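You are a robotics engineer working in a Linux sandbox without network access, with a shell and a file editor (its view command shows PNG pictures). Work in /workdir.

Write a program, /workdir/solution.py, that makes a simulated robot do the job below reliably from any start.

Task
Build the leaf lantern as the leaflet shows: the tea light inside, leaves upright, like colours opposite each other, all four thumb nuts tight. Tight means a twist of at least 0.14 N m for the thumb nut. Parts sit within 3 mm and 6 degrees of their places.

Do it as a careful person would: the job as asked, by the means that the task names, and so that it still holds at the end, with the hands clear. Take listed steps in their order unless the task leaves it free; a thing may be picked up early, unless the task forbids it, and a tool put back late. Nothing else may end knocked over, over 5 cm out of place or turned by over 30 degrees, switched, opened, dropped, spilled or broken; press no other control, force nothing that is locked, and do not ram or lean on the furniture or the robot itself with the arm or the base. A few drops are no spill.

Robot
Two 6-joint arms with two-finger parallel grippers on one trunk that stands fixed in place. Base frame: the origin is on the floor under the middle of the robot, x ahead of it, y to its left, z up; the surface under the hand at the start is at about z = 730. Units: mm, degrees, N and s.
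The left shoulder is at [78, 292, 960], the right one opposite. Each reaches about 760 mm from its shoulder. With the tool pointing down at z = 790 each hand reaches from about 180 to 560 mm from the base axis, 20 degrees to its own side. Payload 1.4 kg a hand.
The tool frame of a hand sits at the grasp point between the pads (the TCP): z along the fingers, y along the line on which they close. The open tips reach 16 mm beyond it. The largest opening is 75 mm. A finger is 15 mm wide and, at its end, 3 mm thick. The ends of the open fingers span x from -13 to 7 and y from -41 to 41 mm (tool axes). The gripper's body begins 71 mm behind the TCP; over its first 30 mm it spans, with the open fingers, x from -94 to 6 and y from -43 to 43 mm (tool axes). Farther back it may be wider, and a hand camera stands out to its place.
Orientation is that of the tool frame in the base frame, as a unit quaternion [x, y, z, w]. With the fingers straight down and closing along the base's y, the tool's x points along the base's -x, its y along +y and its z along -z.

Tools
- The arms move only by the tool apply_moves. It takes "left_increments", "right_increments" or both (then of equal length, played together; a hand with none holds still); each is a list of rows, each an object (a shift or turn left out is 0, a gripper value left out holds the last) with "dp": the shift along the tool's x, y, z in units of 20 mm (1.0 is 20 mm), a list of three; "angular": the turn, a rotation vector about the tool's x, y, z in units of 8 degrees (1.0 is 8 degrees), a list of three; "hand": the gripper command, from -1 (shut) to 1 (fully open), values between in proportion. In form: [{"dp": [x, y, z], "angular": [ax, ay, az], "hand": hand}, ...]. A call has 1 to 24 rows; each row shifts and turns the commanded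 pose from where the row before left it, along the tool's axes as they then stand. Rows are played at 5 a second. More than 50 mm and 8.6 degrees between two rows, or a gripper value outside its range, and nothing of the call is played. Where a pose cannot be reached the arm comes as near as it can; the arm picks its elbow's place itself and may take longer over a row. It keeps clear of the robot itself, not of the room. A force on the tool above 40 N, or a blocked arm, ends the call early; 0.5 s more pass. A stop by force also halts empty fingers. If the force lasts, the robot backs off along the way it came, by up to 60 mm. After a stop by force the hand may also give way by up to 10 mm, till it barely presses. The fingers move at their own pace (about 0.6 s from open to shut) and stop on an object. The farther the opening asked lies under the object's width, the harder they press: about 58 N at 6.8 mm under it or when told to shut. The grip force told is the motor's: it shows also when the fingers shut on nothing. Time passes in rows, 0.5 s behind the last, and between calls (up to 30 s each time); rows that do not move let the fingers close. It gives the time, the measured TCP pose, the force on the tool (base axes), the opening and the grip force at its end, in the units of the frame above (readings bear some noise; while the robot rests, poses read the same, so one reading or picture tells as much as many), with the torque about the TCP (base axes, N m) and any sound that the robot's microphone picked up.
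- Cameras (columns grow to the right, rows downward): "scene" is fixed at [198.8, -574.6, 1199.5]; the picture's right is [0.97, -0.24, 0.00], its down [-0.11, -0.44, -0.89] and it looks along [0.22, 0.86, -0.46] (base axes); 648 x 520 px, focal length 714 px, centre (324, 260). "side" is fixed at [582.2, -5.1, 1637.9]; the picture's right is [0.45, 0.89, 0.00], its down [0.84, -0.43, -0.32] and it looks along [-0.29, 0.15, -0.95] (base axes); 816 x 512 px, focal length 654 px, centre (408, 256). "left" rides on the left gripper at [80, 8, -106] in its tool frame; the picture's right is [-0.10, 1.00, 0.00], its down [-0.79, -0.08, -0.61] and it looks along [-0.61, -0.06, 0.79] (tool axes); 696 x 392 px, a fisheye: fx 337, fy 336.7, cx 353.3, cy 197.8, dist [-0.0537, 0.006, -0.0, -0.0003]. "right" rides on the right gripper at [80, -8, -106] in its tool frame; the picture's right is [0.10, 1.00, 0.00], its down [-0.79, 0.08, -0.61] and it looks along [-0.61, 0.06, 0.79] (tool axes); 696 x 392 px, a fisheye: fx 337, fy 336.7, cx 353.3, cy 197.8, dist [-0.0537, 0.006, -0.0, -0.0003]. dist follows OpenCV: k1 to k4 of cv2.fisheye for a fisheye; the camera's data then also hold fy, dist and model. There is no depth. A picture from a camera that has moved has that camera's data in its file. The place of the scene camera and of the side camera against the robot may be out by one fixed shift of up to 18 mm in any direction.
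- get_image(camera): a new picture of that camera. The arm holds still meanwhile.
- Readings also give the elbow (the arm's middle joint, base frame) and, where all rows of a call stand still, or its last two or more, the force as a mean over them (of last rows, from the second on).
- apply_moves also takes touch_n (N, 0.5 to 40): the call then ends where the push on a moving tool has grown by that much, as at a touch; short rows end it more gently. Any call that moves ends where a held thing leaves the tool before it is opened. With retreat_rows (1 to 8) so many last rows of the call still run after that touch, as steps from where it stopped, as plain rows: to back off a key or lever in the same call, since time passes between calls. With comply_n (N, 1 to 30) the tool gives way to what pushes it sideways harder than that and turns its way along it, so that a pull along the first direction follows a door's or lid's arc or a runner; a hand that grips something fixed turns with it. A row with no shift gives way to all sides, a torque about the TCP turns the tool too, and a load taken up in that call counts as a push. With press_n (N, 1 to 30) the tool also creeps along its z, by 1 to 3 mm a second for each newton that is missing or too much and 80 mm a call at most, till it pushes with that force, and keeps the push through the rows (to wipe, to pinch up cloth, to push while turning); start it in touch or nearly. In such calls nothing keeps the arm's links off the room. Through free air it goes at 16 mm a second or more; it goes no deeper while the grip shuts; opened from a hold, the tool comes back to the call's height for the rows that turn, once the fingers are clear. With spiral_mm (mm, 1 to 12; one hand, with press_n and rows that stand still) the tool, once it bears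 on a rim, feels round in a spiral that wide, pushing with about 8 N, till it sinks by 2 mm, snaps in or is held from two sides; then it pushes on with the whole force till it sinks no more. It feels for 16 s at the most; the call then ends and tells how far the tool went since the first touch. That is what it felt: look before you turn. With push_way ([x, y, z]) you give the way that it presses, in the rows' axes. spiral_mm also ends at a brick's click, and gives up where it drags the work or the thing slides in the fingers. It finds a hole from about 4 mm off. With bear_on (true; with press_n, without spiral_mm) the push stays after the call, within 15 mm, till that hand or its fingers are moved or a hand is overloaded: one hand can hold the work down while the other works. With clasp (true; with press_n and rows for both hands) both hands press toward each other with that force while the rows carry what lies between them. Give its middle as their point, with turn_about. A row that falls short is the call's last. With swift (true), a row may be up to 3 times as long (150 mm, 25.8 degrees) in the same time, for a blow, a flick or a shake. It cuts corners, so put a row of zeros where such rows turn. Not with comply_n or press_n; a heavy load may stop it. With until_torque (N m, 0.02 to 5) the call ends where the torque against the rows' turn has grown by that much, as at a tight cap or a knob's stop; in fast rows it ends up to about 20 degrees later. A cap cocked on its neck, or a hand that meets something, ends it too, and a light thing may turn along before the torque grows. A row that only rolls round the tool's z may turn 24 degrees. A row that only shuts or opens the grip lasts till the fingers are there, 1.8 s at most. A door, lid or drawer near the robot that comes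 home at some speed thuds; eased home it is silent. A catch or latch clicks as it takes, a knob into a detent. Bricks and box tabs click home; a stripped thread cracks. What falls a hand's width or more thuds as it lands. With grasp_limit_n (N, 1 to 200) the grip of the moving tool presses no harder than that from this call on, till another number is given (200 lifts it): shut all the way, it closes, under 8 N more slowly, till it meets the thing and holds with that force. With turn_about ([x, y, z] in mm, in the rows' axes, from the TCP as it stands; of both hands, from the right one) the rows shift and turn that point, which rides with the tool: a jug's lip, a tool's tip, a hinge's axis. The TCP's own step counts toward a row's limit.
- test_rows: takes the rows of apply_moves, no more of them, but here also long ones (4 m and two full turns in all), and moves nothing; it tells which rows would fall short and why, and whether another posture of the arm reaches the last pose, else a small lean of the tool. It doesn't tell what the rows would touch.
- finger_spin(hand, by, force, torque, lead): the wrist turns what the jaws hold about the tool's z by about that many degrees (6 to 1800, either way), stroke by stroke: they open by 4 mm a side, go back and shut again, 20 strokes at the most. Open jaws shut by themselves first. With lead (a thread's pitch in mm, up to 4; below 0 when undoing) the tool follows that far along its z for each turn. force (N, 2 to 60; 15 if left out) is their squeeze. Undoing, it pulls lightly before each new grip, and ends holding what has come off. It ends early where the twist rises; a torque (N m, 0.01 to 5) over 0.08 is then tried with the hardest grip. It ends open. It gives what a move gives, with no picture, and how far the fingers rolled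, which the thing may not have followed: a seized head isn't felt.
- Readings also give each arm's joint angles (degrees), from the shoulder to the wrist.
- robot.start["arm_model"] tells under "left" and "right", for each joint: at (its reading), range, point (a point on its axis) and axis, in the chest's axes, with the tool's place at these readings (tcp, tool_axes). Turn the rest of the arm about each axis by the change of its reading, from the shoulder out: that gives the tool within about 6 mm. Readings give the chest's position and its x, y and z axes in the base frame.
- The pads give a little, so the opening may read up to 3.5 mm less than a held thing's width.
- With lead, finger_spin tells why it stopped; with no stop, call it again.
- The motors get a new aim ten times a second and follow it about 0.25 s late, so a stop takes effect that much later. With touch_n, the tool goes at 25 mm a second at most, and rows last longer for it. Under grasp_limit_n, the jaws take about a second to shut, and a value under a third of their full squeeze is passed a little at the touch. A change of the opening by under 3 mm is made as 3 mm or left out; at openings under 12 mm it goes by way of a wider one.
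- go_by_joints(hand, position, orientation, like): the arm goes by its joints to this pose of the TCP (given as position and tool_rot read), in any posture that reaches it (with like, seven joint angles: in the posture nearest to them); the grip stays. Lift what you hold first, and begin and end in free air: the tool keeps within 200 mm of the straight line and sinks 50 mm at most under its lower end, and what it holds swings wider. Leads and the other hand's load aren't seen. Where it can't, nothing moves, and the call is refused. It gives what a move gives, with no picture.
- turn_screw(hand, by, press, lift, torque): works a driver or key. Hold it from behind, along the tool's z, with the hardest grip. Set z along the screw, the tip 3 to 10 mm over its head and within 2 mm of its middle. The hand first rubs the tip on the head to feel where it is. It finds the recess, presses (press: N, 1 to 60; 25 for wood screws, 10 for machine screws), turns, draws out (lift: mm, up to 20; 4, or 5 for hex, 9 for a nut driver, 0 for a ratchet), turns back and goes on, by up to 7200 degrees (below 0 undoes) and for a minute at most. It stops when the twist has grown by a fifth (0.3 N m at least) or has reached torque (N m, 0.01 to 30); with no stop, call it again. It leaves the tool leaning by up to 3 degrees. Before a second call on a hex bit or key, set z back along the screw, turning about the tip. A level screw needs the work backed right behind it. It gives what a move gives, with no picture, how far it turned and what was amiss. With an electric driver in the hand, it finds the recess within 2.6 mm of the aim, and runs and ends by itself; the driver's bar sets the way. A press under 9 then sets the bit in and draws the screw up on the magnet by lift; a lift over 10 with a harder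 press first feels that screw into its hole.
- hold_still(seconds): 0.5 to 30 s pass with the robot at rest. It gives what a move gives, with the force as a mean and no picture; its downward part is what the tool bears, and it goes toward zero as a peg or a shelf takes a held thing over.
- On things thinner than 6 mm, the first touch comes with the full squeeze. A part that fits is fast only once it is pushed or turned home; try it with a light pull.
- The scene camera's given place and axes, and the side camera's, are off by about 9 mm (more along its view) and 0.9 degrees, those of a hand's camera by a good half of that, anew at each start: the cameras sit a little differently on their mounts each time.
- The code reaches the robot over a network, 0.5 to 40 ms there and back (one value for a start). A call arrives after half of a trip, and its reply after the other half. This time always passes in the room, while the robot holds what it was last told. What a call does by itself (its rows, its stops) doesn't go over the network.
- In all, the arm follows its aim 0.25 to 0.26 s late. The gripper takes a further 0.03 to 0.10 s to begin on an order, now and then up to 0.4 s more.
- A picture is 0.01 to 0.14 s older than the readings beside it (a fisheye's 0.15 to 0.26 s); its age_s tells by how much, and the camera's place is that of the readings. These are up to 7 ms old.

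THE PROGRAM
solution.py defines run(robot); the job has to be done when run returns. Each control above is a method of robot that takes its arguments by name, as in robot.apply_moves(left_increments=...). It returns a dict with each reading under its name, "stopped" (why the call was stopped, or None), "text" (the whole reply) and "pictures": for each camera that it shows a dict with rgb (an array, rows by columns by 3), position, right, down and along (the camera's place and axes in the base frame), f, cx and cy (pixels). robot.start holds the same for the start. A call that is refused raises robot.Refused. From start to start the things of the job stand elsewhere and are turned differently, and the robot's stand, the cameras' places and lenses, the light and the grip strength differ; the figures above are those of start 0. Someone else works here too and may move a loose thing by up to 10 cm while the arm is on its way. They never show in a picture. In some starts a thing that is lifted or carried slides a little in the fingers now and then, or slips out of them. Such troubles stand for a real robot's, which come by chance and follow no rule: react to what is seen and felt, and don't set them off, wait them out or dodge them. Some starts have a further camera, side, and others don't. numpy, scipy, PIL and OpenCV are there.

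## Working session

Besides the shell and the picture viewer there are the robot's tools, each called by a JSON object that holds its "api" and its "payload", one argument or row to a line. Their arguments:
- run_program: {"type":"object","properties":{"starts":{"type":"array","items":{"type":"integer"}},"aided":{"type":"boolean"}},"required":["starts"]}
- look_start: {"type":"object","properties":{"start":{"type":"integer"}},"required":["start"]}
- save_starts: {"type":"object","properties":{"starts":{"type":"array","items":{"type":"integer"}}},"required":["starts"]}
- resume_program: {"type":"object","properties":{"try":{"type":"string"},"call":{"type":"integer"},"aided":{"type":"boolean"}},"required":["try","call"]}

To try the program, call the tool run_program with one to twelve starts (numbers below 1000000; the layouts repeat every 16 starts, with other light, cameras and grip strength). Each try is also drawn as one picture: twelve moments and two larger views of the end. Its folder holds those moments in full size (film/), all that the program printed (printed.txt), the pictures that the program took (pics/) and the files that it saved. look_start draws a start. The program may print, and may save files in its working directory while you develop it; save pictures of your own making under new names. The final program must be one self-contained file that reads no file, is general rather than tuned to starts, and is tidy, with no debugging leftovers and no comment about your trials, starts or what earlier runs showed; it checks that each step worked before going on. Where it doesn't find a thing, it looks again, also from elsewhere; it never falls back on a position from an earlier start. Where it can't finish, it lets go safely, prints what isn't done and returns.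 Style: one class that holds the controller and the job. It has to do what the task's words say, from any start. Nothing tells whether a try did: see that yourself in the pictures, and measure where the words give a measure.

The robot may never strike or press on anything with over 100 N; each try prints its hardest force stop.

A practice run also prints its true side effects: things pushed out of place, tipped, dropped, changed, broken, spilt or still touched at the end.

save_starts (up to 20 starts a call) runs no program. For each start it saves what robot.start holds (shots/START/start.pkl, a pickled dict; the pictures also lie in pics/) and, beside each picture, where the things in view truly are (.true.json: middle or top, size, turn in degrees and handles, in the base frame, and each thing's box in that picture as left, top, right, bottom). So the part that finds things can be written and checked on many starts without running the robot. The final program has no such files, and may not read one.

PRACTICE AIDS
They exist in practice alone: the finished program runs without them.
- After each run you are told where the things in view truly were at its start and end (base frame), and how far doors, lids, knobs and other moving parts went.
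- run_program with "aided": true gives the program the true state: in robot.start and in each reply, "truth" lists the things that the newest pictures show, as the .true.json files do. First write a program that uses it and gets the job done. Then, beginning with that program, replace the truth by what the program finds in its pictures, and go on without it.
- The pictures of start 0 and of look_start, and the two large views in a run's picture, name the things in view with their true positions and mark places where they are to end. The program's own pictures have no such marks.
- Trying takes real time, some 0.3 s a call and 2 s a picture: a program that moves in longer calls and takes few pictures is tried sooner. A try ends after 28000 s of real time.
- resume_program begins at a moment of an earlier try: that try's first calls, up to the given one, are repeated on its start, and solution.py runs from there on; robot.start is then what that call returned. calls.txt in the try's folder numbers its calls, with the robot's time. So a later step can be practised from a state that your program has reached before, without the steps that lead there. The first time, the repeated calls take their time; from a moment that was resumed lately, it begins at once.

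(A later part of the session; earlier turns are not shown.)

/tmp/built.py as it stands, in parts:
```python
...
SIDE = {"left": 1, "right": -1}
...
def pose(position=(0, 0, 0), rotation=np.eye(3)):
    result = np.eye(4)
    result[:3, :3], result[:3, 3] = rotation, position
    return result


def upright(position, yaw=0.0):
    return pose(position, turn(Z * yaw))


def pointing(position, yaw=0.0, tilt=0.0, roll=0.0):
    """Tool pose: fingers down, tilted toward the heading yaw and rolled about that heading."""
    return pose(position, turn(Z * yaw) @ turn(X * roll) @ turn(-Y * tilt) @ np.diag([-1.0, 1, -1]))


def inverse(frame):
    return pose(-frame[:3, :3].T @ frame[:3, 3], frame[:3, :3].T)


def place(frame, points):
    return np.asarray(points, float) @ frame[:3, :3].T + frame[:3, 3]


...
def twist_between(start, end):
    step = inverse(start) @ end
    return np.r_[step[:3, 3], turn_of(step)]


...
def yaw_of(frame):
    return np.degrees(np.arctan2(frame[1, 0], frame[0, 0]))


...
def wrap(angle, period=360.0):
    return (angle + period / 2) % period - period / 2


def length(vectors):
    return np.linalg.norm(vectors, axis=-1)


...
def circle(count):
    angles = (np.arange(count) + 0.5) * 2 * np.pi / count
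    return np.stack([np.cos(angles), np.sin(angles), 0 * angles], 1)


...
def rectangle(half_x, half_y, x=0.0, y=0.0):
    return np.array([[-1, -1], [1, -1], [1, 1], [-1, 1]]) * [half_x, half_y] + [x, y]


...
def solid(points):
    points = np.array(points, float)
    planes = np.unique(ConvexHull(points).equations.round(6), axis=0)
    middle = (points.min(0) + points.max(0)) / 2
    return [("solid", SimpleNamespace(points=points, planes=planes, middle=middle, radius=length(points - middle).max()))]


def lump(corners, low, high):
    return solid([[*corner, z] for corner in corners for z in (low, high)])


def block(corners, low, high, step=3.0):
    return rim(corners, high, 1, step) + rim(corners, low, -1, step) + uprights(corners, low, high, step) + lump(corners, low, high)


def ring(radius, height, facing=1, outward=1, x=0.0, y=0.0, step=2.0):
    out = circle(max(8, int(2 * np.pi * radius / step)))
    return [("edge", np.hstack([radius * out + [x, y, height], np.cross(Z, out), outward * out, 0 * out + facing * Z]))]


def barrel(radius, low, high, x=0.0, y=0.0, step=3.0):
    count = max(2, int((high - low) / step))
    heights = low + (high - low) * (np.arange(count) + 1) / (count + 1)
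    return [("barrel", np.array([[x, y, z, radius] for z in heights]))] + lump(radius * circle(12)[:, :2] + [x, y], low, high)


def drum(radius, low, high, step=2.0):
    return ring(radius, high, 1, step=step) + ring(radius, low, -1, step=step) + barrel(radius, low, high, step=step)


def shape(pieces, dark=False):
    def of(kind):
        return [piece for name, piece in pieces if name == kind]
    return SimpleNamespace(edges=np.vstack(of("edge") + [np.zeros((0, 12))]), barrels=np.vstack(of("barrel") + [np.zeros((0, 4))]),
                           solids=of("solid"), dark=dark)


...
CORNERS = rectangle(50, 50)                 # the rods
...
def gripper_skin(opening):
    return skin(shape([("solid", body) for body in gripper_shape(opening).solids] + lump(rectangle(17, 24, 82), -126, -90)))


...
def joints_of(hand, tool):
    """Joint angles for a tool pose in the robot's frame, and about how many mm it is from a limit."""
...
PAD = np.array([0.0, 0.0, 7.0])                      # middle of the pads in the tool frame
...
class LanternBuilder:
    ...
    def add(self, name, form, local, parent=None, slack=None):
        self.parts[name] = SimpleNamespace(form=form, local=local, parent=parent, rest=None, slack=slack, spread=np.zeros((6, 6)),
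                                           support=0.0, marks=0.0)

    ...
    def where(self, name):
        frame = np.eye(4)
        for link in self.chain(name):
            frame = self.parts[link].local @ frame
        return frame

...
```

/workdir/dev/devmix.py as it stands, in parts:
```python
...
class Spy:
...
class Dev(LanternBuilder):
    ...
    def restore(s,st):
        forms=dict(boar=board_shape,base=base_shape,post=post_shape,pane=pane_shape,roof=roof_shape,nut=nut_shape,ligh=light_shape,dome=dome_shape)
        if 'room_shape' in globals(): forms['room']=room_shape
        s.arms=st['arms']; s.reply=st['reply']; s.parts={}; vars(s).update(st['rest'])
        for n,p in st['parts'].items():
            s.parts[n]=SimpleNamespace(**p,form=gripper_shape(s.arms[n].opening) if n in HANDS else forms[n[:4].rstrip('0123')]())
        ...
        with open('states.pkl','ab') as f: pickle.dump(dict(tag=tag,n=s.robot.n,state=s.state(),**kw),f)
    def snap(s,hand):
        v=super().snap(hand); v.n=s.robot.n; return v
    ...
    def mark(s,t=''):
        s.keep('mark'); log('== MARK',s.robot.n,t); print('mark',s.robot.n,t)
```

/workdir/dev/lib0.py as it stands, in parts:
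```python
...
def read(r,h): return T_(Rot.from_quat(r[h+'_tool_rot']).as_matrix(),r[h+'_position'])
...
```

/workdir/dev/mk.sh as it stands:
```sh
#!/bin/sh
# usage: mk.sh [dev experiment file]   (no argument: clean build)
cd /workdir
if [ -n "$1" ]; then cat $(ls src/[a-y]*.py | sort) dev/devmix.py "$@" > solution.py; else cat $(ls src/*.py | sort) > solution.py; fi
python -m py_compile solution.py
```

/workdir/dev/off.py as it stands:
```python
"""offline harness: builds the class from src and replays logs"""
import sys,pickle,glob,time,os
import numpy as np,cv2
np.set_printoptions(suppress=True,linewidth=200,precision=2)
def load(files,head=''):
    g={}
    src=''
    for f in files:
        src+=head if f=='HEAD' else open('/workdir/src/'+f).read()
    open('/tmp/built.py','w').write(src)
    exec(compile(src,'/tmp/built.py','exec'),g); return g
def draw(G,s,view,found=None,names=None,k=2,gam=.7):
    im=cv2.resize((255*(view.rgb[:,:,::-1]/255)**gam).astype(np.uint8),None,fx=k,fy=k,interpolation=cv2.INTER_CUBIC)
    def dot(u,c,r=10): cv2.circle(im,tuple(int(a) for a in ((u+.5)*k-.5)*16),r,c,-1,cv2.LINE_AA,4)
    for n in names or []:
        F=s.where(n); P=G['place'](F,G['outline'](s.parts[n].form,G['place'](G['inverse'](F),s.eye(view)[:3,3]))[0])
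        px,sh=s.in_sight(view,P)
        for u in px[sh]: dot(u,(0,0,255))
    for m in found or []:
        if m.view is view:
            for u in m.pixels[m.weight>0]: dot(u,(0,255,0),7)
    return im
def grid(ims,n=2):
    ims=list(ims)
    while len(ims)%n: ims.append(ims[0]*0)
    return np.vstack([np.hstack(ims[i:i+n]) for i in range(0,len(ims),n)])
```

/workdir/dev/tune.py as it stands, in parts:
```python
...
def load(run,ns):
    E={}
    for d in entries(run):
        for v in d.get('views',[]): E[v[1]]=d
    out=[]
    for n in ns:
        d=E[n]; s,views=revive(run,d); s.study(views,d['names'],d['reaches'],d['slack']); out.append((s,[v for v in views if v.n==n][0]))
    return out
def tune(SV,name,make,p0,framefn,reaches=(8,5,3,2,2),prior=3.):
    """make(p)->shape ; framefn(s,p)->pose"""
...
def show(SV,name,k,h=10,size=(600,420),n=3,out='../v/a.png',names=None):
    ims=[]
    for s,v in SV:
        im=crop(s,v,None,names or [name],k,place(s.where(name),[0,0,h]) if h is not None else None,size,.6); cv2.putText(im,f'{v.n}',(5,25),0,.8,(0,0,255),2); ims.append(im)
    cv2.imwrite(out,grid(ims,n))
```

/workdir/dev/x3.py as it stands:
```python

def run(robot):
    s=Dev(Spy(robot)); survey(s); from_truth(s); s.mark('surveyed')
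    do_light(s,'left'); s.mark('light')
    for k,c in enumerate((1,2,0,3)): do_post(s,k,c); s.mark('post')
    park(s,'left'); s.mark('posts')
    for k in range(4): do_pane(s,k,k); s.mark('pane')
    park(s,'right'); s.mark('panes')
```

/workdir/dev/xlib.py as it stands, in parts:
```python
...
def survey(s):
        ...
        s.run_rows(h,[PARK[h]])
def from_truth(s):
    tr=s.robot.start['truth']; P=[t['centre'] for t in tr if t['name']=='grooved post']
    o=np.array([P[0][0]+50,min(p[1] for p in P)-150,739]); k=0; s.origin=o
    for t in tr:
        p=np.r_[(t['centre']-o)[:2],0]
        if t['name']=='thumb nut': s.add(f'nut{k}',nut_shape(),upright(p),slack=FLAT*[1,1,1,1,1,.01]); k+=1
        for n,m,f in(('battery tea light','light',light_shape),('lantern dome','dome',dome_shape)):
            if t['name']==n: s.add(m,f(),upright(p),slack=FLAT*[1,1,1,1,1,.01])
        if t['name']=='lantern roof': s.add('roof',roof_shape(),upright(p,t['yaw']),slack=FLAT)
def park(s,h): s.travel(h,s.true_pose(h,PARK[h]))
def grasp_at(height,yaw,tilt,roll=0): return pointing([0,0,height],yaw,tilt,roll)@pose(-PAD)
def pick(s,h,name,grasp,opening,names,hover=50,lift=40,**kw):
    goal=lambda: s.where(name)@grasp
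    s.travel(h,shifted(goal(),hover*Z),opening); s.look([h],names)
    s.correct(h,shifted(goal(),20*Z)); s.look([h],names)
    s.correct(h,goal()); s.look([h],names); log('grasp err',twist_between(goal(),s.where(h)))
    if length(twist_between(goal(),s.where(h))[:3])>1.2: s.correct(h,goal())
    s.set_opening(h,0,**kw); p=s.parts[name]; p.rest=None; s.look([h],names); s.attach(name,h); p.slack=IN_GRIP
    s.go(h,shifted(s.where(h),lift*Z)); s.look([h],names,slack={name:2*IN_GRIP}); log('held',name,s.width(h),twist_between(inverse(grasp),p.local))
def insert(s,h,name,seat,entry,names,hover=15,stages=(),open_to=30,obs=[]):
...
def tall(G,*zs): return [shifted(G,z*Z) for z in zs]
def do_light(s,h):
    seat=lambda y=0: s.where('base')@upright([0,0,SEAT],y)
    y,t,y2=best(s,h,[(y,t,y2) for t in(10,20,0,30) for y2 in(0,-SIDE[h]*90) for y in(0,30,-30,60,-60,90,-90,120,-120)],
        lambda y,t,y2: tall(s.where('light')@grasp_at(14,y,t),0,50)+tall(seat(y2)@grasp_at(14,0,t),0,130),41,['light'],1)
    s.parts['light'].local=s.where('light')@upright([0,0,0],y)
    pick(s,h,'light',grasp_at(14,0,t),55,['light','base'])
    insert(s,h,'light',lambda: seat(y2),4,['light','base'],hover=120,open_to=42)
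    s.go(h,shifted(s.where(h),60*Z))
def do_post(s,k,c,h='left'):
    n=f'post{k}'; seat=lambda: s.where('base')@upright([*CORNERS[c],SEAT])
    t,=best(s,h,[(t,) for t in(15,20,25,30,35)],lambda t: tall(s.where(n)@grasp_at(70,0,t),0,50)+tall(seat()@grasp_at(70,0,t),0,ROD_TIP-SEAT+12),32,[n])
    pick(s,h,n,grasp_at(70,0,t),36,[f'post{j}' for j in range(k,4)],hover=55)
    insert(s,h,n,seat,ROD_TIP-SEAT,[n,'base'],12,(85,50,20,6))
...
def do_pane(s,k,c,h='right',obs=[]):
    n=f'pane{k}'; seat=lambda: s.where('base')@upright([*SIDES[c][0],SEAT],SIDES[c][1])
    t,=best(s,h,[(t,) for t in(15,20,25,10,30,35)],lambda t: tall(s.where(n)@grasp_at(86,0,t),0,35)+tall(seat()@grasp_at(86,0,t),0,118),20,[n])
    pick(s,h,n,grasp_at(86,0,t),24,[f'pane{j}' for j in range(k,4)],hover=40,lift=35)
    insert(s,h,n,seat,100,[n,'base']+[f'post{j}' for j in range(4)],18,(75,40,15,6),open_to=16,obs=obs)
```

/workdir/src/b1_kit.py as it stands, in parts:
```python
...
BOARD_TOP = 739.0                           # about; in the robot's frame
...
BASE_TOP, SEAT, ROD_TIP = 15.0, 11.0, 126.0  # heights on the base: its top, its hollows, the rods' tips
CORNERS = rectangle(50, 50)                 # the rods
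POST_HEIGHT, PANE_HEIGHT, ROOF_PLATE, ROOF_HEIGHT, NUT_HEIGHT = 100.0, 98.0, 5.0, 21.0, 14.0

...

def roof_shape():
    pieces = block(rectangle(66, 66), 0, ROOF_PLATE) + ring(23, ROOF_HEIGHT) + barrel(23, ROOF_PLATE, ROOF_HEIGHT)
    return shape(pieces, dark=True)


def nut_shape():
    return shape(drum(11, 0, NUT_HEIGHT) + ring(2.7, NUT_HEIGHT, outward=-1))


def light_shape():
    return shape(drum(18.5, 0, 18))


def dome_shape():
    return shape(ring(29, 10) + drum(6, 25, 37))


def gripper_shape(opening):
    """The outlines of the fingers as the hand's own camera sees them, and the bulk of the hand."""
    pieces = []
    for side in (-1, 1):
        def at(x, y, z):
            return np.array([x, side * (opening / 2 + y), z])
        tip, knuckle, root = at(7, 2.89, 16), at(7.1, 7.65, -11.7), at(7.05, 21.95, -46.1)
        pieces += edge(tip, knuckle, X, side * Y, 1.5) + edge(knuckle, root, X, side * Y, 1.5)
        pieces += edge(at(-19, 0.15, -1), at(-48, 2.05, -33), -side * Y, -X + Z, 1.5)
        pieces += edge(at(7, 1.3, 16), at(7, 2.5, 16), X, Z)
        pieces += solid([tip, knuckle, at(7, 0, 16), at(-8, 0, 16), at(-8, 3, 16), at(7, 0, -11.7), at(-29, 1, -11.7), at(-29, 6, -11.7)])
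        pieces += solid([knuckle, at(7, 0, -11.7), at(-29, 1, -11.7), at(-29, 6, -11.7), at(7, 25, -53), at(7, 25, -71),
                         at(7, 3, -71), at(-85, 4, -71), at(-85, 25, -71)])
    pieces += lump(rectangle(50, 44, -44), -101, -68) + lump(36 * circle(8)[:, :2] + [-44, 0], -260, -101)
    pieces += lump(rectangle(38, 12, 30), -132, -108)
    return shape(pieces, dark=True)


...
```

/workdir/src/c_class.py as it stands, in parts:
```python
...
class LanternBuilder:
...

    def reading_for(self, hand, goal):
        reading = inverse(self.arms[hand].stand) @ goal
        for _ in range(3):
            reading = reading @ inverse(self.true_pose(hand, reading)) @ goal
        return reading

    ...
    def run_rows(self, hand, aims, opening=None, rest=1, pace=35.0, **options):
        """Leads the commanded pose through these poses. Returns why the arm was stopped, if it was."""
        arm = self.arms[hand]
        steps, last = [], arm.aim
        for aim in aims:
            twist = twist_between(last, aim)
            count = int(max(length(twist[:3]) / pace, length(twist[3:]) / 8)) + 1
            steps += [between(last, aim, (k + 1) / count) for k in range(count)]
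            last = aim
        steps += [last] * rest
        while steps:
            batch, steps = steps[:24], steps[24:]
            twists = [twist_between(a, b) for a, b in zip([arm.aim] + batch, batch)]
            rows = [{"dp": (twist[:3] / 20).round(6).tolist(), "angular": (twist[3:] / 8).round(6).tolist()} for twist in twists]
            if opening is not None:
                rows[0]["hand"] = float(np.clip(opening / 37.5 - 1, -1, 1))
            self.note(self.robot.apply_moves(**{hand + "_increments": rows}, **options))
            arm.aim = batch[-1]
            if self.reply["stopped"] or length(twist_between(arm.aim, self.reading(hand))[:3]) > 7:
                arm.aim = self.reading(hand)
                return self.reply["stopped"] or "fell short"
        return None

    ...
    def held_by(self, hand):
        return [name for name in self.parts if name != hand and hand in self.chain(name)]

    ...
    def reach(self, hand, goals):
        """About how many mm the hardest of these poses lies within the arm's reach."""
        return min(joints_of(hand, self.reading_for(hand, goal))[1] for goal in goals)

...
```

```bash
cd /workdir/dev; python - <<'E'
from rp import *
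import re
D=pickle.load(open('../runs/010_start11/tr.pkl','rb'))
B=gripper_skin(76)
def dist(P):
    q=np.maximum(np.stack([P[:,0]-150,P[:,2]-860],1),0); d=length(q); ins=np.maximum(P[:,0]-150,P[:,2]-860); return np.where(d>0,d,ins)
rows=[]
for h,y,t,py,z,steps,r in D:
    m=re.search(r'\(row (\d+): ([^;]*); short by ([\d.]+) mm and ([\d.]+)',r['text'])
    if not m:
        T=steps[-1]; d=dist(place(T,B)); rows.append((d.min(),'ok',h,round(y),round(t),round(py),z)); continue
    k=int(m[1])-1; T=steps[k]; d=dist(place(T,B)); i=d.argmin()
    rows.append((d.min(),m[2][-12:],h,round(y),round(t),round(py),z,k,m[3],m[4],B[i].round(),joints_of(h,T)[0].round(),round(joints_of(h,T)[1])))
for r in sorted(rows,key=lambda r:r[0])[::-1]:
    if r[0]>8 or np.random.rand()<.2: print('%.0f'%r[0],*r[1:])
print(len(rows))
E
```

```text
135 he other arm left -71 8 -32 800 1 4.0 1.0 [  7. -63. -66.] [-50.  48.  78.  47.  93.  21.] 79
48 robot's body right -1 17 -286 850 11 9.0 0.0 [ 99. -24. -90.] [  4. -17. 149.  31.  91.   5.] 83
39 robot's body left 12 21 313 850 11 10.0 0.0 [ 99. -24. -90.] [  3. -22. 152.  29.  87.  -8.] 70
31 robot's body left 23 24 342 850 11 6.0 0.0 [ 99. -24. -90.] [ 11. -24. 155.  26.  85. -11.] 61
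25 he shoulder) left 71 9 69 755 12 11.0 0.0 [  7.  63. -71.] [ -49.   25.  130.   29.   82. -120.] -48
21 robot's body left -19 29 253 850 11 5.0 0.0 [ 99. -24. -90.] [-13. -30. 159.  22.  93.   5.] 45
14 robot's body right 39 7 -193 850 16 8.0 0.0 [  7.  47. -16.] [ 38. -11. 144.  39.  90.  -2.] 103
12 robot's body left 93 -6 200 800 13 4.0 0.0 [-85.  63. -71.] [ -13.   -4.  156.   26.   96. -107.] 5
11 robot's body right 83 42 -55 755 13 4.0 0.0 [  7.  63. -71.] [ 46.  20. 156. -31.  67. -29.] 58
11 robot's body left 1 30 342 755 5 5.0 0.0 [  99.   24. -126.] [ 11.  12. 159. -21.  95.   9.] 43
11 robot's body right 96 11 -280 755 13 6.0 0.0 [-85.  63. -71.] [ 10.   6. 159.  14.  79. -85.] 45
10 robot's body left 17 -3 171 850 18 4.0 0.0 [ 7. 41. 16.] [-33.  -5. 142.  46.  93. -51.] 113
10 robot's body left -53 -6 253 850 16 4.0 0.0 [  7. -46. -12.] [-28.  -5. 142.  48.  88.  25.] 111
10 robot's body left -94 -14 195 770 13 6.0 0.0 [-85. -63. -71.] [-49.  23. 137.  30.  80.  44.] 131
10 robot's body right 24 8 -189 800 16 4.0 0.0 [  7.  63. -62.] [ 37.  -2. 151.  23.  92.  13.] 76
10 robot's body left 107 11 311 800 13 9.0 0.0 [-68.  57. -52.] [  8.  -7. 155.  33.  79. -99.] 35
10 robot's body right 94 -11 -310 800 13 6.0 0.0 [-85.  63. -71.] [ 21.   0. 154.  29. 101. -73.] 63
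9 robot's body right -79 -14 -131 800 14 5.0 0.0 [  7. -63. -53.] [ 26.   4. 152.  20.  76. 105.] 11
9 robot's body left 18 3 236 850 18 4.0 0.0 [  7.  46. -12.] [-19. -18. 150.  46.  88. -37.] 80
9 robot's body left -9 15 287 755 7 4.0 0.0 [  99.  -24. -126.] [ -3.  14. 150.   1.  92.   5.] 80
9 robot's body right 80 -11 -108 755 14 8.0 0.0 [  7.  63. -53.] [ 57.  35. 119.  36.  94. -23.] 198
8 robot's body left 9 12 350 800 15 10.0 0.0 [ 99. -24. -90.] [ 18. -11. 158.  21.  92.   9.] 47
8 robot's body left 69 25 362 800 13 4.0 0.0 [  99.   24. -113.] [ 12. -12. 161.  17.  69. -54.] 38
7 robot's body right -40 -4 -236 800 16 6.0 0.0 [  7. -63. -53.] [  9.  -0. 152.  31.  87.  49.] 72
7 robot's body left -23 -3 353 850 18 7.0 0.0 [  7. -45.  -6.] [ 11. -14. 148.  48.  88.  34.] 87
6 robot's body right -23 40 -187 755 5 4.0 0.0 [  99.  -24. -126.] [ 38.  18. 152. -12. 124.  54.] 72
6 robot's body right -60 7 -124 850 16 7.0 0.0 [  7. -46. -12.] [ 46.  -4. 138.  47.  96. 106.] 7
6 robot's body right -80 4 -255 800 14 8.0 0.0 [  7. -63. -59.] [  4.  -7. 156.  31.  94.  84.] 56
5 robot's body left 71 8 145 800 14 8.0 0.0 [  7.  63. -62.] [ -39.    4.  144.   34.   82. -111.] -10
5 robot's body left -11 33 41 850 18 8.0 0.0 [  7. -49. -20.] [-75.   1. 136.  27.  61. -60.] 137
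4 robot's body right 66 14 -298 850 16 8.0 0.0 [  7.  46. -12.] [  2. -27. 154.  47.  78. -64.] 65
4 robot's body left 71 10 305 755 14 11.0 0.0 [  7.  63. -71.] [  7.   5. 161.  10.  81. -64.] 36
2 robot's body right 16 9 -376 755 9 5.0 0.0 [  99.   24. -119.] [-17.  17. 145.  11.  85. -33.] 100
1 robot's body left 14 41 111 800 5 11.0 0.0 [  99.   24. -126.] [-50.  14. 140.   5.  54. -57.] 121
1 robot's body right 80 27 -69 770 14 12.0 0.0 [  7.  63. -71.] [ 52.  13. 148.  -5.  78. -26.] 90
1 robot's body right 69 40 -207 755 13 9.0 0.0 [  99.   24. -126.] [ 10.   7. 172. -22.  57. -52.] -7
1 robot's body right 55 37 -49 850 16 11.0 0.0 [  7.  49. -19.] [ 63.  -9. 150.   3.  95.   6.] 81
-0 robot's body left 48 -14 273 755 16 6.0 0.0 [ 73.  24. -90.] [ 10.  20. 150.  22.  99. -37.] 81
-1 robot's body right 55 -10 -127 755 15 5.0 0.0 [ 91.  24. -90.] [ 50.  32. 124.  34.  91.  -4.] 182
-4 robot's body left -67 43 235 770 13 10.0 0.0 [  99.  -24. -126.] [  4.  -1. 171.  -7. 131.  65.] -4
-4 robot's body left 13 2 122 770 18 7.0 0.0 [ 99. -24. -90.] [-47.  14. 144.  21.  88. -61.] 102
-7 robot's body left 9 -8 119 755 19 5.0 0.0 [ 65. -24. -90.] [-44.  23. 140.  22.  97. -53.] 120
126
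```

```bash
cd /workdir/dev; cat > feas.py <<'E'
from rp import *
def m(h,*T): return min(joints_of(h,t)[1] for t in T)
def G(p,h,y,t,r=0): return pointing([p[0],p[1],h],y,t,r)@pose(-PAD)
def spin(h,p):
    ok=[m(h,pointing([p[0],p[1],876],y),pointing([p[0],p[1],862],y))>6 for y in range(-180,180,5)]
    best=cur=0
    for o in ok+ok: cur=cur+1 if o else 0; best=max(best,cur)
    return min(best*5,360)
print('x y | post tilt (left) | pane tilt (right) far,left,right,near | spin range')
for x in (345,365,385,405):
    for y in (-78,-50,-28,0,22,50,72,122):
        po=[next((t for t in range(0,60,5) if max(m('left',G((x+a,y+b),740+130+70,yw,t),G((x+a,y+b),740+11+70,yw,t)) for yw in(0,-90))>8),99) for a,b in CORNERS]
        pa=[next((t for t in range(0,65,5) if m('right',G((x+a,y+b),740+116+86,yw,t),G((x+a,y+b),740+11+86,yw,t))>8),99) for a,b,yw in((50,0,90),(0,50,0),(0,-50,0),(-50,0,90))]
        sp=[(spin('left',(x+a,y+b)),spin('right',(x+a,y+b))) for a,b in CORNERS]
        print(x,y,po,pa,sp)
print('far panes: min roll')
for bx,by in ((450,122),(450,22),(450,-28),(500,22),(500,-28),(500,-78),(400,72)):
    o=[]
    for k in range(4):
        p=(bx-8+45*k,by-235); best=None
        for r in range(0,25):
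            c=[(m('right',G((p[0],p[1]+dy),739+93,sg*90,t,-sg*r),G((p[0],p[1]+dy),739+93+26,sg*90,t,-sg*r)),sg,t,dy) for sg in(1,-1) for t in range(0,55,5) for dy in (0,)]
            if max(c)[0]>5: best=(r,)+max(c)[1:3]; break
        o.append(best)
    print(bx,by,o)
E
python feas.py; grep -n -B12 -A3 "left the tool" ../runs/008_start14/log.txt | cut -c1-260
```

```text
x y | post tilt (left) | pane tilt (right) far,left,right,near | spin range
345 -78 [15, 30, 15, 0] [0, 0, 0, 0] [(45, 230), (0, 230), (75, 225), (225, 225)]
345 -50 [10, 25, 10, 0] [0, 0, 0, 0] [(90, 225), (0, 225), (225, 225), (225, 225)]
345 -28 [5, 20, 5, 0] [5, 5, 0, 0] [(225, 230), (20, 225), (225, 90), (225, 225)]
345 0 [0, 15, 0, 0] [10, 10, 0, 0] [(225, 230), (50, 225), (225, 50), (230, 225)]
345 22 [0, 15, 0, 0] [10, 15, 0, 0] [(225, 225), (75, 225), (225, 25), (225, 220)]
345 50 [0, 10, 0, 0] [15, 20, 0, 5] [(225, 225), (225, 225), (225, 0), (225, 90)]
345 72 [0, 5, 0, 0] [20, 30, 5, 5] [(225, 225), (225, 90), (225, 0), (230, 50)]
345 122 [0, 0, 0, 0] [30, 45, 15, 15] [(225, 220), (225, 25), (225, 0), (230, 0)]
365 -78 [20, 35, 15, 0] [0, 0, 0, 0] [(30, 230), (0, 225), (45, 220), (225, 225)]
365 -50 [15, 30, 10, 0] [5, 5, 0, 0] [(60, 230), (0, 225), (85, 85), (225, 225)]
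365 -28 [10, 25, 10, 0] [10, 10, 0, 0] [(225, 225), (0, 225), (220, 55), (230, 225)]
365 0 [5, 20, 5, 0] [10, 10, 0, 0] [(225, 225), (30, 225), (225, 30), (225, 225)]
365 22 [0, 15, 0, 0] [15, 15, 0, 0] [(225, 225), (45, 220), (220, 5), (230, 225)]
365 50 [0, 10, 0, 0] [20, 25, 5, 5] [(225, 225), (85, 85), (225, 0), (230, 60)]
365 72 [0, 10, 0, 0] [25, 30, 10, 10] [(230, 225), (220, 55), (225, 0), (225, 35)]
365 122 [0, 0, 0, 0] [35, 50, 15, 20] [(230, 225), (220, 5), (225, 0), (230, 0)]
385 -78 [20, 40, 20, 5] [5, 5, 0, 0] [(10, 230), (0, 225), (30, 95), (225, 225)]
385 -50 [15, 35, 15, 0] [10, 10, 0, 0] [(45, 225), (0, 225), (55, 55), (220, 220)]
385 -28 [10, 30, 10, 0] [10, 10, 0, 0] [(80, 225), (0, 225), (80, 35), (225, 225)]
385 0 [10, 25, 10, 0] [15, 15, 0, 0] [(225, 230), (5, 225), (225, 5), (230, 225)]
385 22 [5, 20, 5, 0] [20, 20, 5, 5] [(225, 225), (30, 95), (225, 0), (225, 95)]
385 50 [0, 15, 0, 0] [25, 30, 10, 10] [(220, 220), (55, 55), (225, 0), (225, 45)]
385 72 [0, 10, 0, 0] [30, 35, 10, 10] [(225, 225), (80, 35), (225, 0), (230, 20)]
385 122 [0, 5, 0, 0] [40, 50, 20, 20] [(225, 95), (225, 0), (225, 0), (225, 0)]
405 -78 [25, 45, 25, 5] [10, 5, 0, 0] [(0, 225), (0, 225), (10, 55), (225, 225)]
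405 -50 [20, 40, 20, 5] [15, 10, 0, 0] [(30, 225), (0, 225), (30, 30), (225, 225)]
405 -28 [15, 35, 15, 0] [15, 15, 5, 0] [(55, 230), (0, 225), (50, 15), (225, 220)]
405 0 [10, 30, 10, 0] [20, 20, 5, 5] [(225, 225), (0, 75), (75, 0), (225, 225)]
405 22 [5, 25, 10, 0] [25, 25, 5, 5] [(225, 225), (10, 55), (225, 0), (230, 65)]
405 50 [5, 20, 5, 0] [30, 30, 10, 10] [(225, 225), (30, 30), (225, 0), (225, 30)]
405 72 [0, 15, 5, 0] [35, 40, 15, 15] [(225, 220), (50, 15), (225, 0), (225, 5)]
405 122 [0, 10, 0, 0] [45, 55, 25, 25] [(230, 65), (225, 0), (225, 0), (230, 0)]
far panes: min roll
450 122 [(0, 1, 45), (0, 1, 50), (0, 1, 50), (0, 1, 50)]
450 22 [(0, 1, 15), (0, 1, 35), (0, 1, 45), (1, 1, 45)]
450 -28 [(0, 1, 0), (0, 1, 20), (0, -1, 0), (2, -1, 0)]
500 22 [(0, 1, 35), (0, 1, 45), (2, 1, 40), (13, 1, 35)]
500 -28 [(0, 1, 20), (0, -1, 0), (3, -1, 0), (13, 1, 20)]
500 -78 [(0, 1, 0), (0, 1, 0), (3, 1, 5), (13, -1, 15)]
400 72 [(0, 1, 20), (0, 1, 30), (0, 1, 45), (0, 1, 50)]
224-  #169 apply_moves left 19 {} t 157.1 w 36.3 F [-0.7, 0.9, 1.3] T [-0.01, 0.01, -0.02]  
225-   look [('left', 170)] board 0.99 left [-0.74 -0.95 -0.15  0.2  -0.13  0.06] | post3 0.79/81 [-0.17 -0.03 -0.    0.12 -0.   -0.3 ]
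226-  #171 apply_moves left 3 {} t 158.3 w 36.3 F [-0.9, 0.0, 0.8] T [-0.01, 0.03, -0.01]  
227-   look [('left', 172)] board 0.95 left [-0.25  0.05 -0.12  0.02 -0.04  0.04] | post3 0.81/88 [-0.   -0.12  0.   -0.09 -0.03  0.07]
228-  #173 apply_moves left 2 {} t 159.3 w 36.3 F [0.2, -1.1, 0.9] T [-0.01, 0.03, 0.01]  
229-   look [('left', 174)] board 0.95 left [-0.13 -0.53 -0.15  0.12 -0.02  0.1 ] | post3 0.87/54 [ 0.29  0.05  0.   -0.    0.08 -0.1 ]
230-grasp err [-0.35  1.06 -0.15  0.06 -0.51 -0.11]
231-  #175 apply_moves left 1 {} t 160.2 w 19.3 F [-0.2, -1.0, 0.8] T [0.0, -0.02, 0.0]  
232-   look [('left', 176)] board 0.81 left [ 0.14  0.28  0.13 -0.06  0.03 -0.08] | post3 0.64/88 [ 0.09  0.56  0.01 -0.25  0.06  0.61]
233-  #177 apply_moves left 3 {} t 161.4 w 19.3 F [0.2, -0.1, -0.9] T [0.03, 0.0, -0.02]  
234-   look [('left', 178)] board 0.96 left [ 0.13 -0.03  0.02 -0.01  0.05 -0.01] | post3 0.84/97 [-1.79 -0.54  0.4  -0.46  0.65 -0.37]
235-held post3 19.3 [-2.02 -0.54  0.86 -0.62  1.18  0.28]
236:  #179 apply_moves left 16 {} t 163.8 w 0.0 F [-1.9, 1.2, -0.3] T [-0.04, -0.04, -0.05] stopped in row 9 (left hand): the held thing left the tool; the commanded pose is now the measured one {'heard': 'thud'}
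237-   look [('left', 180)] board 0.98 left [-0.12  1.2  -0.27 -0.12  0.01 -0.05] | post3 0.28/64 [ 0.88  0.44  0.04  0.07 -0.71 -0.31] | base 0.77/153 [ 0.07 -0.76 -0.    0.    0.   -0.  ]
238-  #181 apply_moves left 5 {} t 165.4 w 0.0 F [-1.0, 0.9, -0.9] T [-0.04, -0.01, -0.02]  
239-   look [('left', 182)] board 0.98 left [ 0.1  -0.33  0.07  0.03 -0.02  0.02] | post3 0.34/64 [ 0.42 -0.21  0.03  0.09 -0.25  0.18] | base 0.82/133 [ 0.1   0.68  0.   -0.    0.   -0.09]
```

```bash
cd /workdir; python - <<'E'
import json,glob,cv2,numpy as np
ims=[]
for s in range(16):
    for cam in('scene','side'):
        f=f'shots/{s}/pics/000_{cam}.true.json'
        try: d=json.load(open(f))
        except: continue
        for t in d['things']:
            if t['name']=='lantern dome' and t['box'][2]-t['box'][0]>42:
                b=t['box']; im=cv2.imread(f.replace('.true.json','.png')); c=((b[0]+b[2])/2,(b[1]+b[3])/2); w=int((b[2]-b[0])*1.4)
                x=cv2.resize(cv2.getRectSubPix(im,(w,w*3//4),c),(400,300),interpolation=cv2.INTER_CUBIC); cv2.putText(x,f'{s} {b[2]-b[0]}',(5,25),0,.8,(0,0,255),2); ims.append(x); print(s,t)
ims=ims[:8]
while len(ims)%4: ims.append(ims[0]*0)
cv2.imwrite('v/a.png',np.vstack([np.hstack(ims[i:i+4]) for i in range(0,len(ims),4)]))
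E
```

```text
0 {'name': 'lantern dome', 'centre': [190.0, 109.0, 757.0], 'size': [58.0, 58.0, 37.0], 'yaw': 77.0, 'tilt': 0, 'foot_top_z': [739.0, 776.0], 'box': [134, 318, 188, 358]}
1 {'name': 'lantern dome', 'centre': [302.0, -321.0, 757.0], 'size': [58.0, 58.0, 37.0], 'yaw': 83.0, 'tilt': 0, 'foot_top_z': [739.0, 776.0], 'box': [243, 402, 309, 453]}
6 {'name': 'lantern dome', 'centre': [249.0, -386.0, 757.0], 'size': [58.0, 58.0, 37.0], 'yaw': -15.0, 'tilt': 0, 'foot_top_z': [739.0, 776.0], 'box': [279, 410, 324, 446]}
11 {'name': 'lantern dome', 'centre': [368.0, -420.0, 757.0], 'size': [58.0, 58.0, 37.0], 'yaw': 42.0, 'tilt': 0, 'foot_top_z': [739.0, 776.0], 'box': [179, 382, 226, 419]}
13 {'name': 'lantern dome', 'centre': [343.0, -361.0, 757.0], 'size': [58.0, 58.0, 37.0], 'yaw': 95.0, 'tilt': 0, 'foot_top_z': [739.0, 776.0], 'box': [453, 406, 517, 455]}Traceback (most recent call last):
  File "<stdin>", line 9, in <module>
KeyError: 'box'
```

View /workdir/v/a.png

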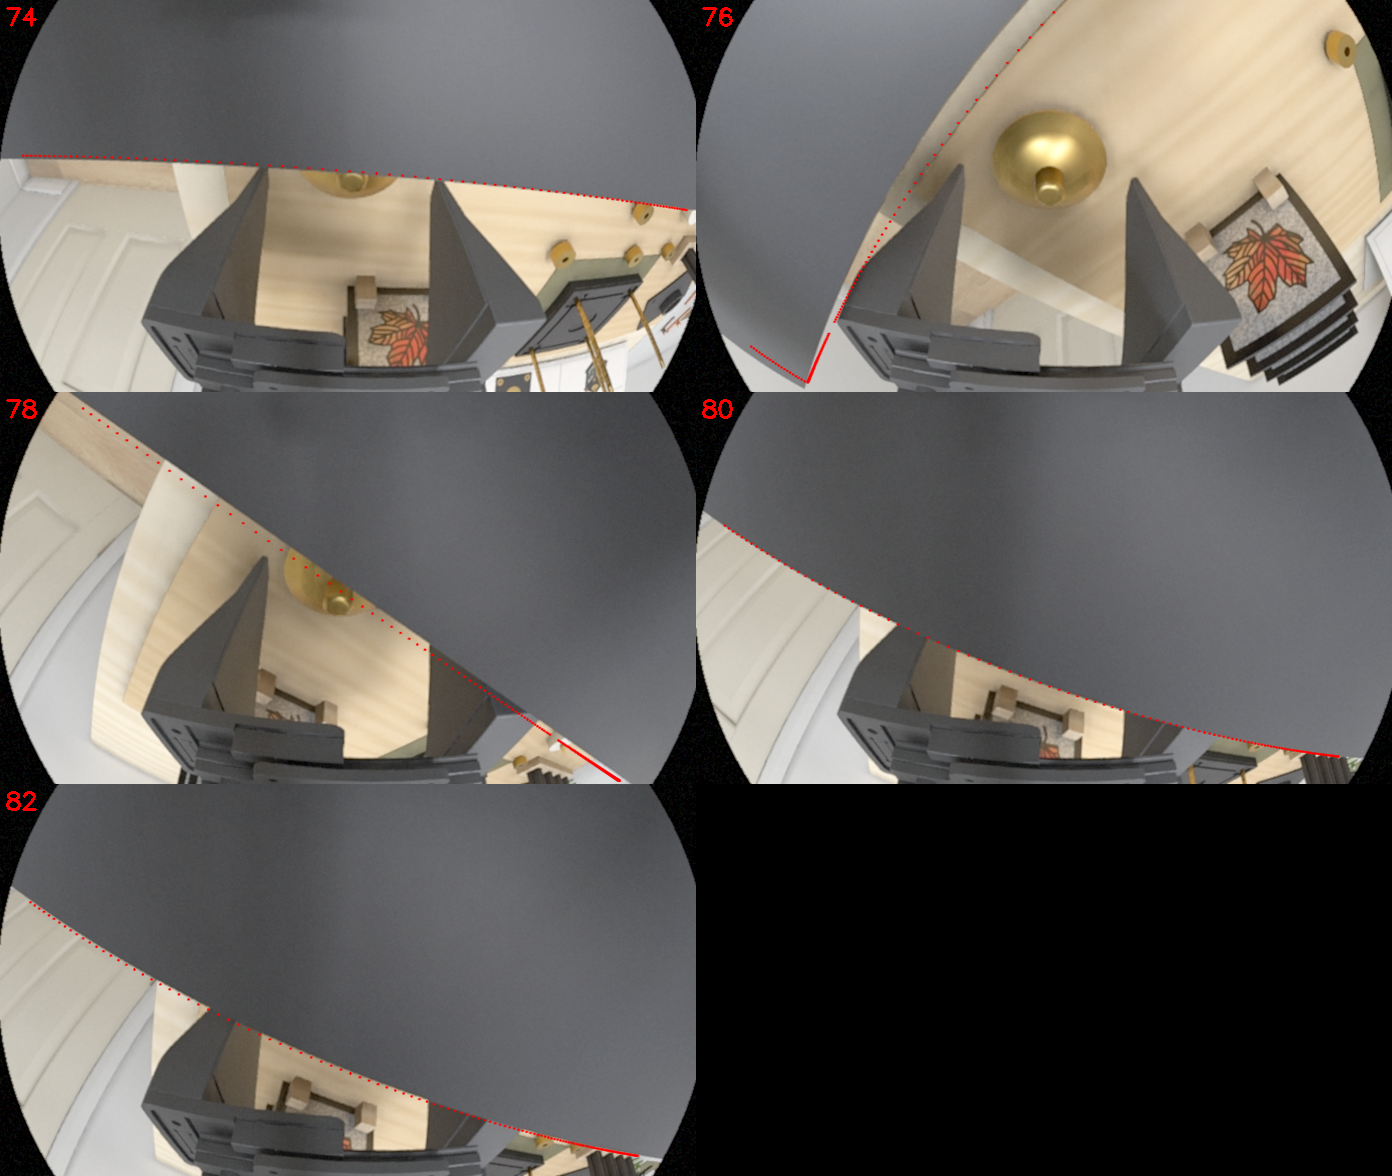

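```bash
cd /workdir; python - <<'E'
import json,glob,cv2,numpy as np
ims=[]
for s in (0,1,6,13):
    f=f'shots/{s}/pics/000_scene.true.json'
    for t in json.load(open(f))['things']:
        if t['name']=='lantern dome' and 'box' in t:
            b=t['box']; im=cv2.imread(f.replace('.true.json','.png')); c=((b[0]+b[2])/2,(b[1]+b[3])/2); w=int((b[2]-b[0])*1.4)
            ims.append(cv2.resize(cv2.getRectSubPix(im,(w,w*3//4),c),(360,270),interpolation=cv2.INTER_CUBIC))
cv2.imwrite('v/a.png',np.hstack(ims))
E
cd dev; python - <<'E'
from tune import *
SV=load('009',[76])
p=tune(SV,'dome',lambda p: shape(ring(29,p[2])+ring(p[3],p[4])+barrel(p[3],p[5],p[4])+ring(p[3],p[5])),[-128,-286,10,6,36.5,23],lambda s,p: upright([p[0],p[1],0]),prior=np.array([.5,.5,3,3,.5,3]))
show(SV,'dome',5,h=20,n=1,out='../v/b.png')
E
```

```text
dome [-128.4  -286.26   11.3     5.43   36.62   20.82] +- [0.13 0.12 0.32 0.11 0.27 0.56] 107 128
```

View /workdir/v/a.png

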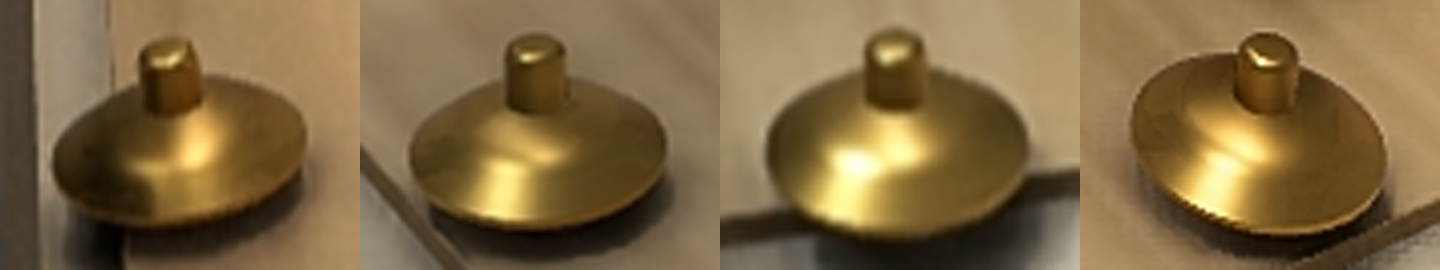

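View /workdir/v/b.png

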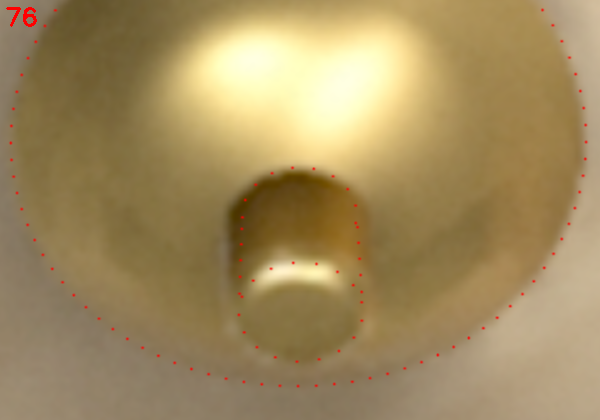

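```bash
cd /workdir; python - <<'E'
p='src/b1_kit.py'; s=open(p).read()
a=s.index('def roof_shape'); b=s.index('def gripper_shape')
s=s[:a]+'''def roof_shape():
    pieces = block(rectangle(66, 66), 0, ROOF_PLATE) + barrel(COLLAR, ROOF_PLATE, ROOF_HEIGHT)
    pieces += ring(19.2, ROOF_HEIGHT, outward=-1) + ring(COLLAR, ROOF_HEIGHT)
    return shape(pieces, dark=True)


def nut_shape():
    return shape(drum(10.8, 0, NUT_HEIGHT, 1.5) + ring(3.3, NUT_HEIGHT, outward=-1, step=1))


def light_shape():
    return shape(drum(18.3, 0, 16) + lump(3.5 * circle(6)[:, :2], 16, 33))


def dome_shape():
    cap = np.vstack([29 * circle(16) + (DOME_PLUG + 1) * Z, 8 * circle(16) + 21.5 * Z])
    return shape(ring(29, DOME_PLUG + 1) + ring(5.5, 36.7, step=1) + barrel(6, 22, 36, step=1.5) + solid(cap)
                 + lump(18 * circle(12)[:, :2], 0, DOME_PLUG))


def platform_shape():
    """The front of the robot, in its own frame, with the margin that the arms keep from it."""
    pieces = lump(rectangle(160, 410), BOARD_TOP, 868)
    for side in (-1, 1):
        pieces += lump(65 * circle(12)[:, :2] + [60, 300 * side], 868, 1030)
    return shape(pieces)


'''+s[b:]
s=s.replace("POST_HEIGHT, PANE_HEIGHT, ROOF_PLATE, ROOF_HEIGHT, NUT_HEIGHT = 100.0, 98.0, 5.0, 21.0, 14.0","POST_HEIGHT, PANE_HEIGHT, NUT_HEIGHT, DOME_PLUG = 100.0, 98.0, 14.3, 10.0\nROOF_PLATE, ROOF_HEIGHT, COLLAR = 5.7, 20.5, 23.0")
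open(p,'w').write(s)
p='src/c_class.py'; s=open(p).read()
s=s.replace('''            if self.reply["stopped"] or length(twist_between(arm.aim, self.reading(hand))[:3]) > 7:
''','''            if self.reply["stopped"] or any("out of reach" in key for key in self.reply):
''')
s=s.replace('''        return min(joints_of(hand, self.reading_for(hand, goal))[1] for goal in goals)''','''        return min(joints_of(hand, self.reading_for(hand, goal, 1))[1] for goal in goals)''')
s=s.replace('''    def reading_for(self, hand, goal):
        reading = inverse(self.arms[hand].stand) @ goal
        for _ in range(3):''','''    def reading_for(self, hand, goal, rounds=3):
        reading = inverse(self.arms[hand].stand) @ goal
        for _ in range(rounds):''')
open(p,'w').write(s)
p='dev/devmix.py'; s=open(p).read()
s=s.replace("        if 'room_shape' in globals(): forms['room']=room_shape\n","        forms['room']=room_shape; forms['plat']=platform_shape\n")
s=s.replace("    def snap(s,hand):","""    def run_rows(s,hand,*a,**k):
        r=super().run_rows(hand,*a,**k)
        if r and 'left the tool' in r: raise Exception('dropped %s at call %d'%(s.held_by(hand),s.robot.n))
        return r
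    def snap(s,hand):""")
open(p,'w').write(s)
p='dev/xlib.py'; s=open(p).read()
s=s.replace("def from_truth(s):\n","def from_truth(s):\n    s.add('platform',platform_shape(),s.arms['right'].stand)\n")
s=s.replace("for t in(10,20,0,30) for y2 in(0,-SIDE[h]*90) for y in(0,30,-30,60,-60,90,-90,120,-120)]","for t in(10,20,0,30,40,-20,-30) for y2 in(0,-SIDE[h]*90) for y in(0,30,-30,60,-60,90,-90,120,-120,150,-150)]")
s=s.replace("for t in(15,20,25,10,30,35)],lambda t: tall(s.where(n)@grasp_at(86,0,t),0,35)+tall(seat()@grasp_at(86,0,t),0,118)","for t in(15,20,25,10,30,35,40,45)],lambda t: tall(s.where(n)@grasp_at(86,0,t),0,35)+tall(seat()@grasp_at(86,0,t),0,110)")
s=s.replace("range(4)],18,(75,40,15,6)","range(4)],10,(75,40,15,6)")
s+='''
def do_roof(s,h='left'):
    seat=lambda k: s.where('base')@upright([0,0,SEAT+POST_HEIGHT],90*k)
    g=lambda y,t: grasp_at(8.5+9*np.cos(np.radians(t))+7*abs(np.sin(np.radians(t))),y,t)
    C=[(y,t,k) for t in(20,25,15,30,35) for y in range(0,360,15) for k in range(4)]
    C.sort(key=lambda c: abs(c[1]-20)+.1*abs(wrap(c[0]+yaw_of(s.where('roof'))))+.1*abs(wrap(c[0]+90*c[2]+30)))
    y,t,k=best(s,h,C,lambda y,t,k: tall(s.where('roof')@g(y,t),0,50)+tall(seat(k)@g(y,t),0,30),62,['roof'],1)
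    pick(s,h,'roof',g(y,t),64,['roof'])
    insert(s,h,'roof',lambda: seat(k),ROD_TIP-SEAT-POST_HEIGHT,['roof','base'],12,(4,),open_to=60)
'''
open(p,'w').write(s)
open('dev/x3.py','w').write('''
def run(robot):
    s=Dev(Spy(robot)); survey(s); from_truth(s); s.mark('surveyed')
    for k,c in enumerate((1,2,0,3)): do_post(s,k,c); s.mark('post')
    park(s,'left'); s.mark('posts')
    for k,c in enumerate((0,1,2,3)): do_pane(s,k,c); s.mark('pane')
    park(s,'right'); s.mark('panes')
    do_roof(s); park(s,'left'); s.mark('roof')
''')
E
sh dev/mk.sh dev/xlib.py dev/x3.py
```

```text
(no output)
```

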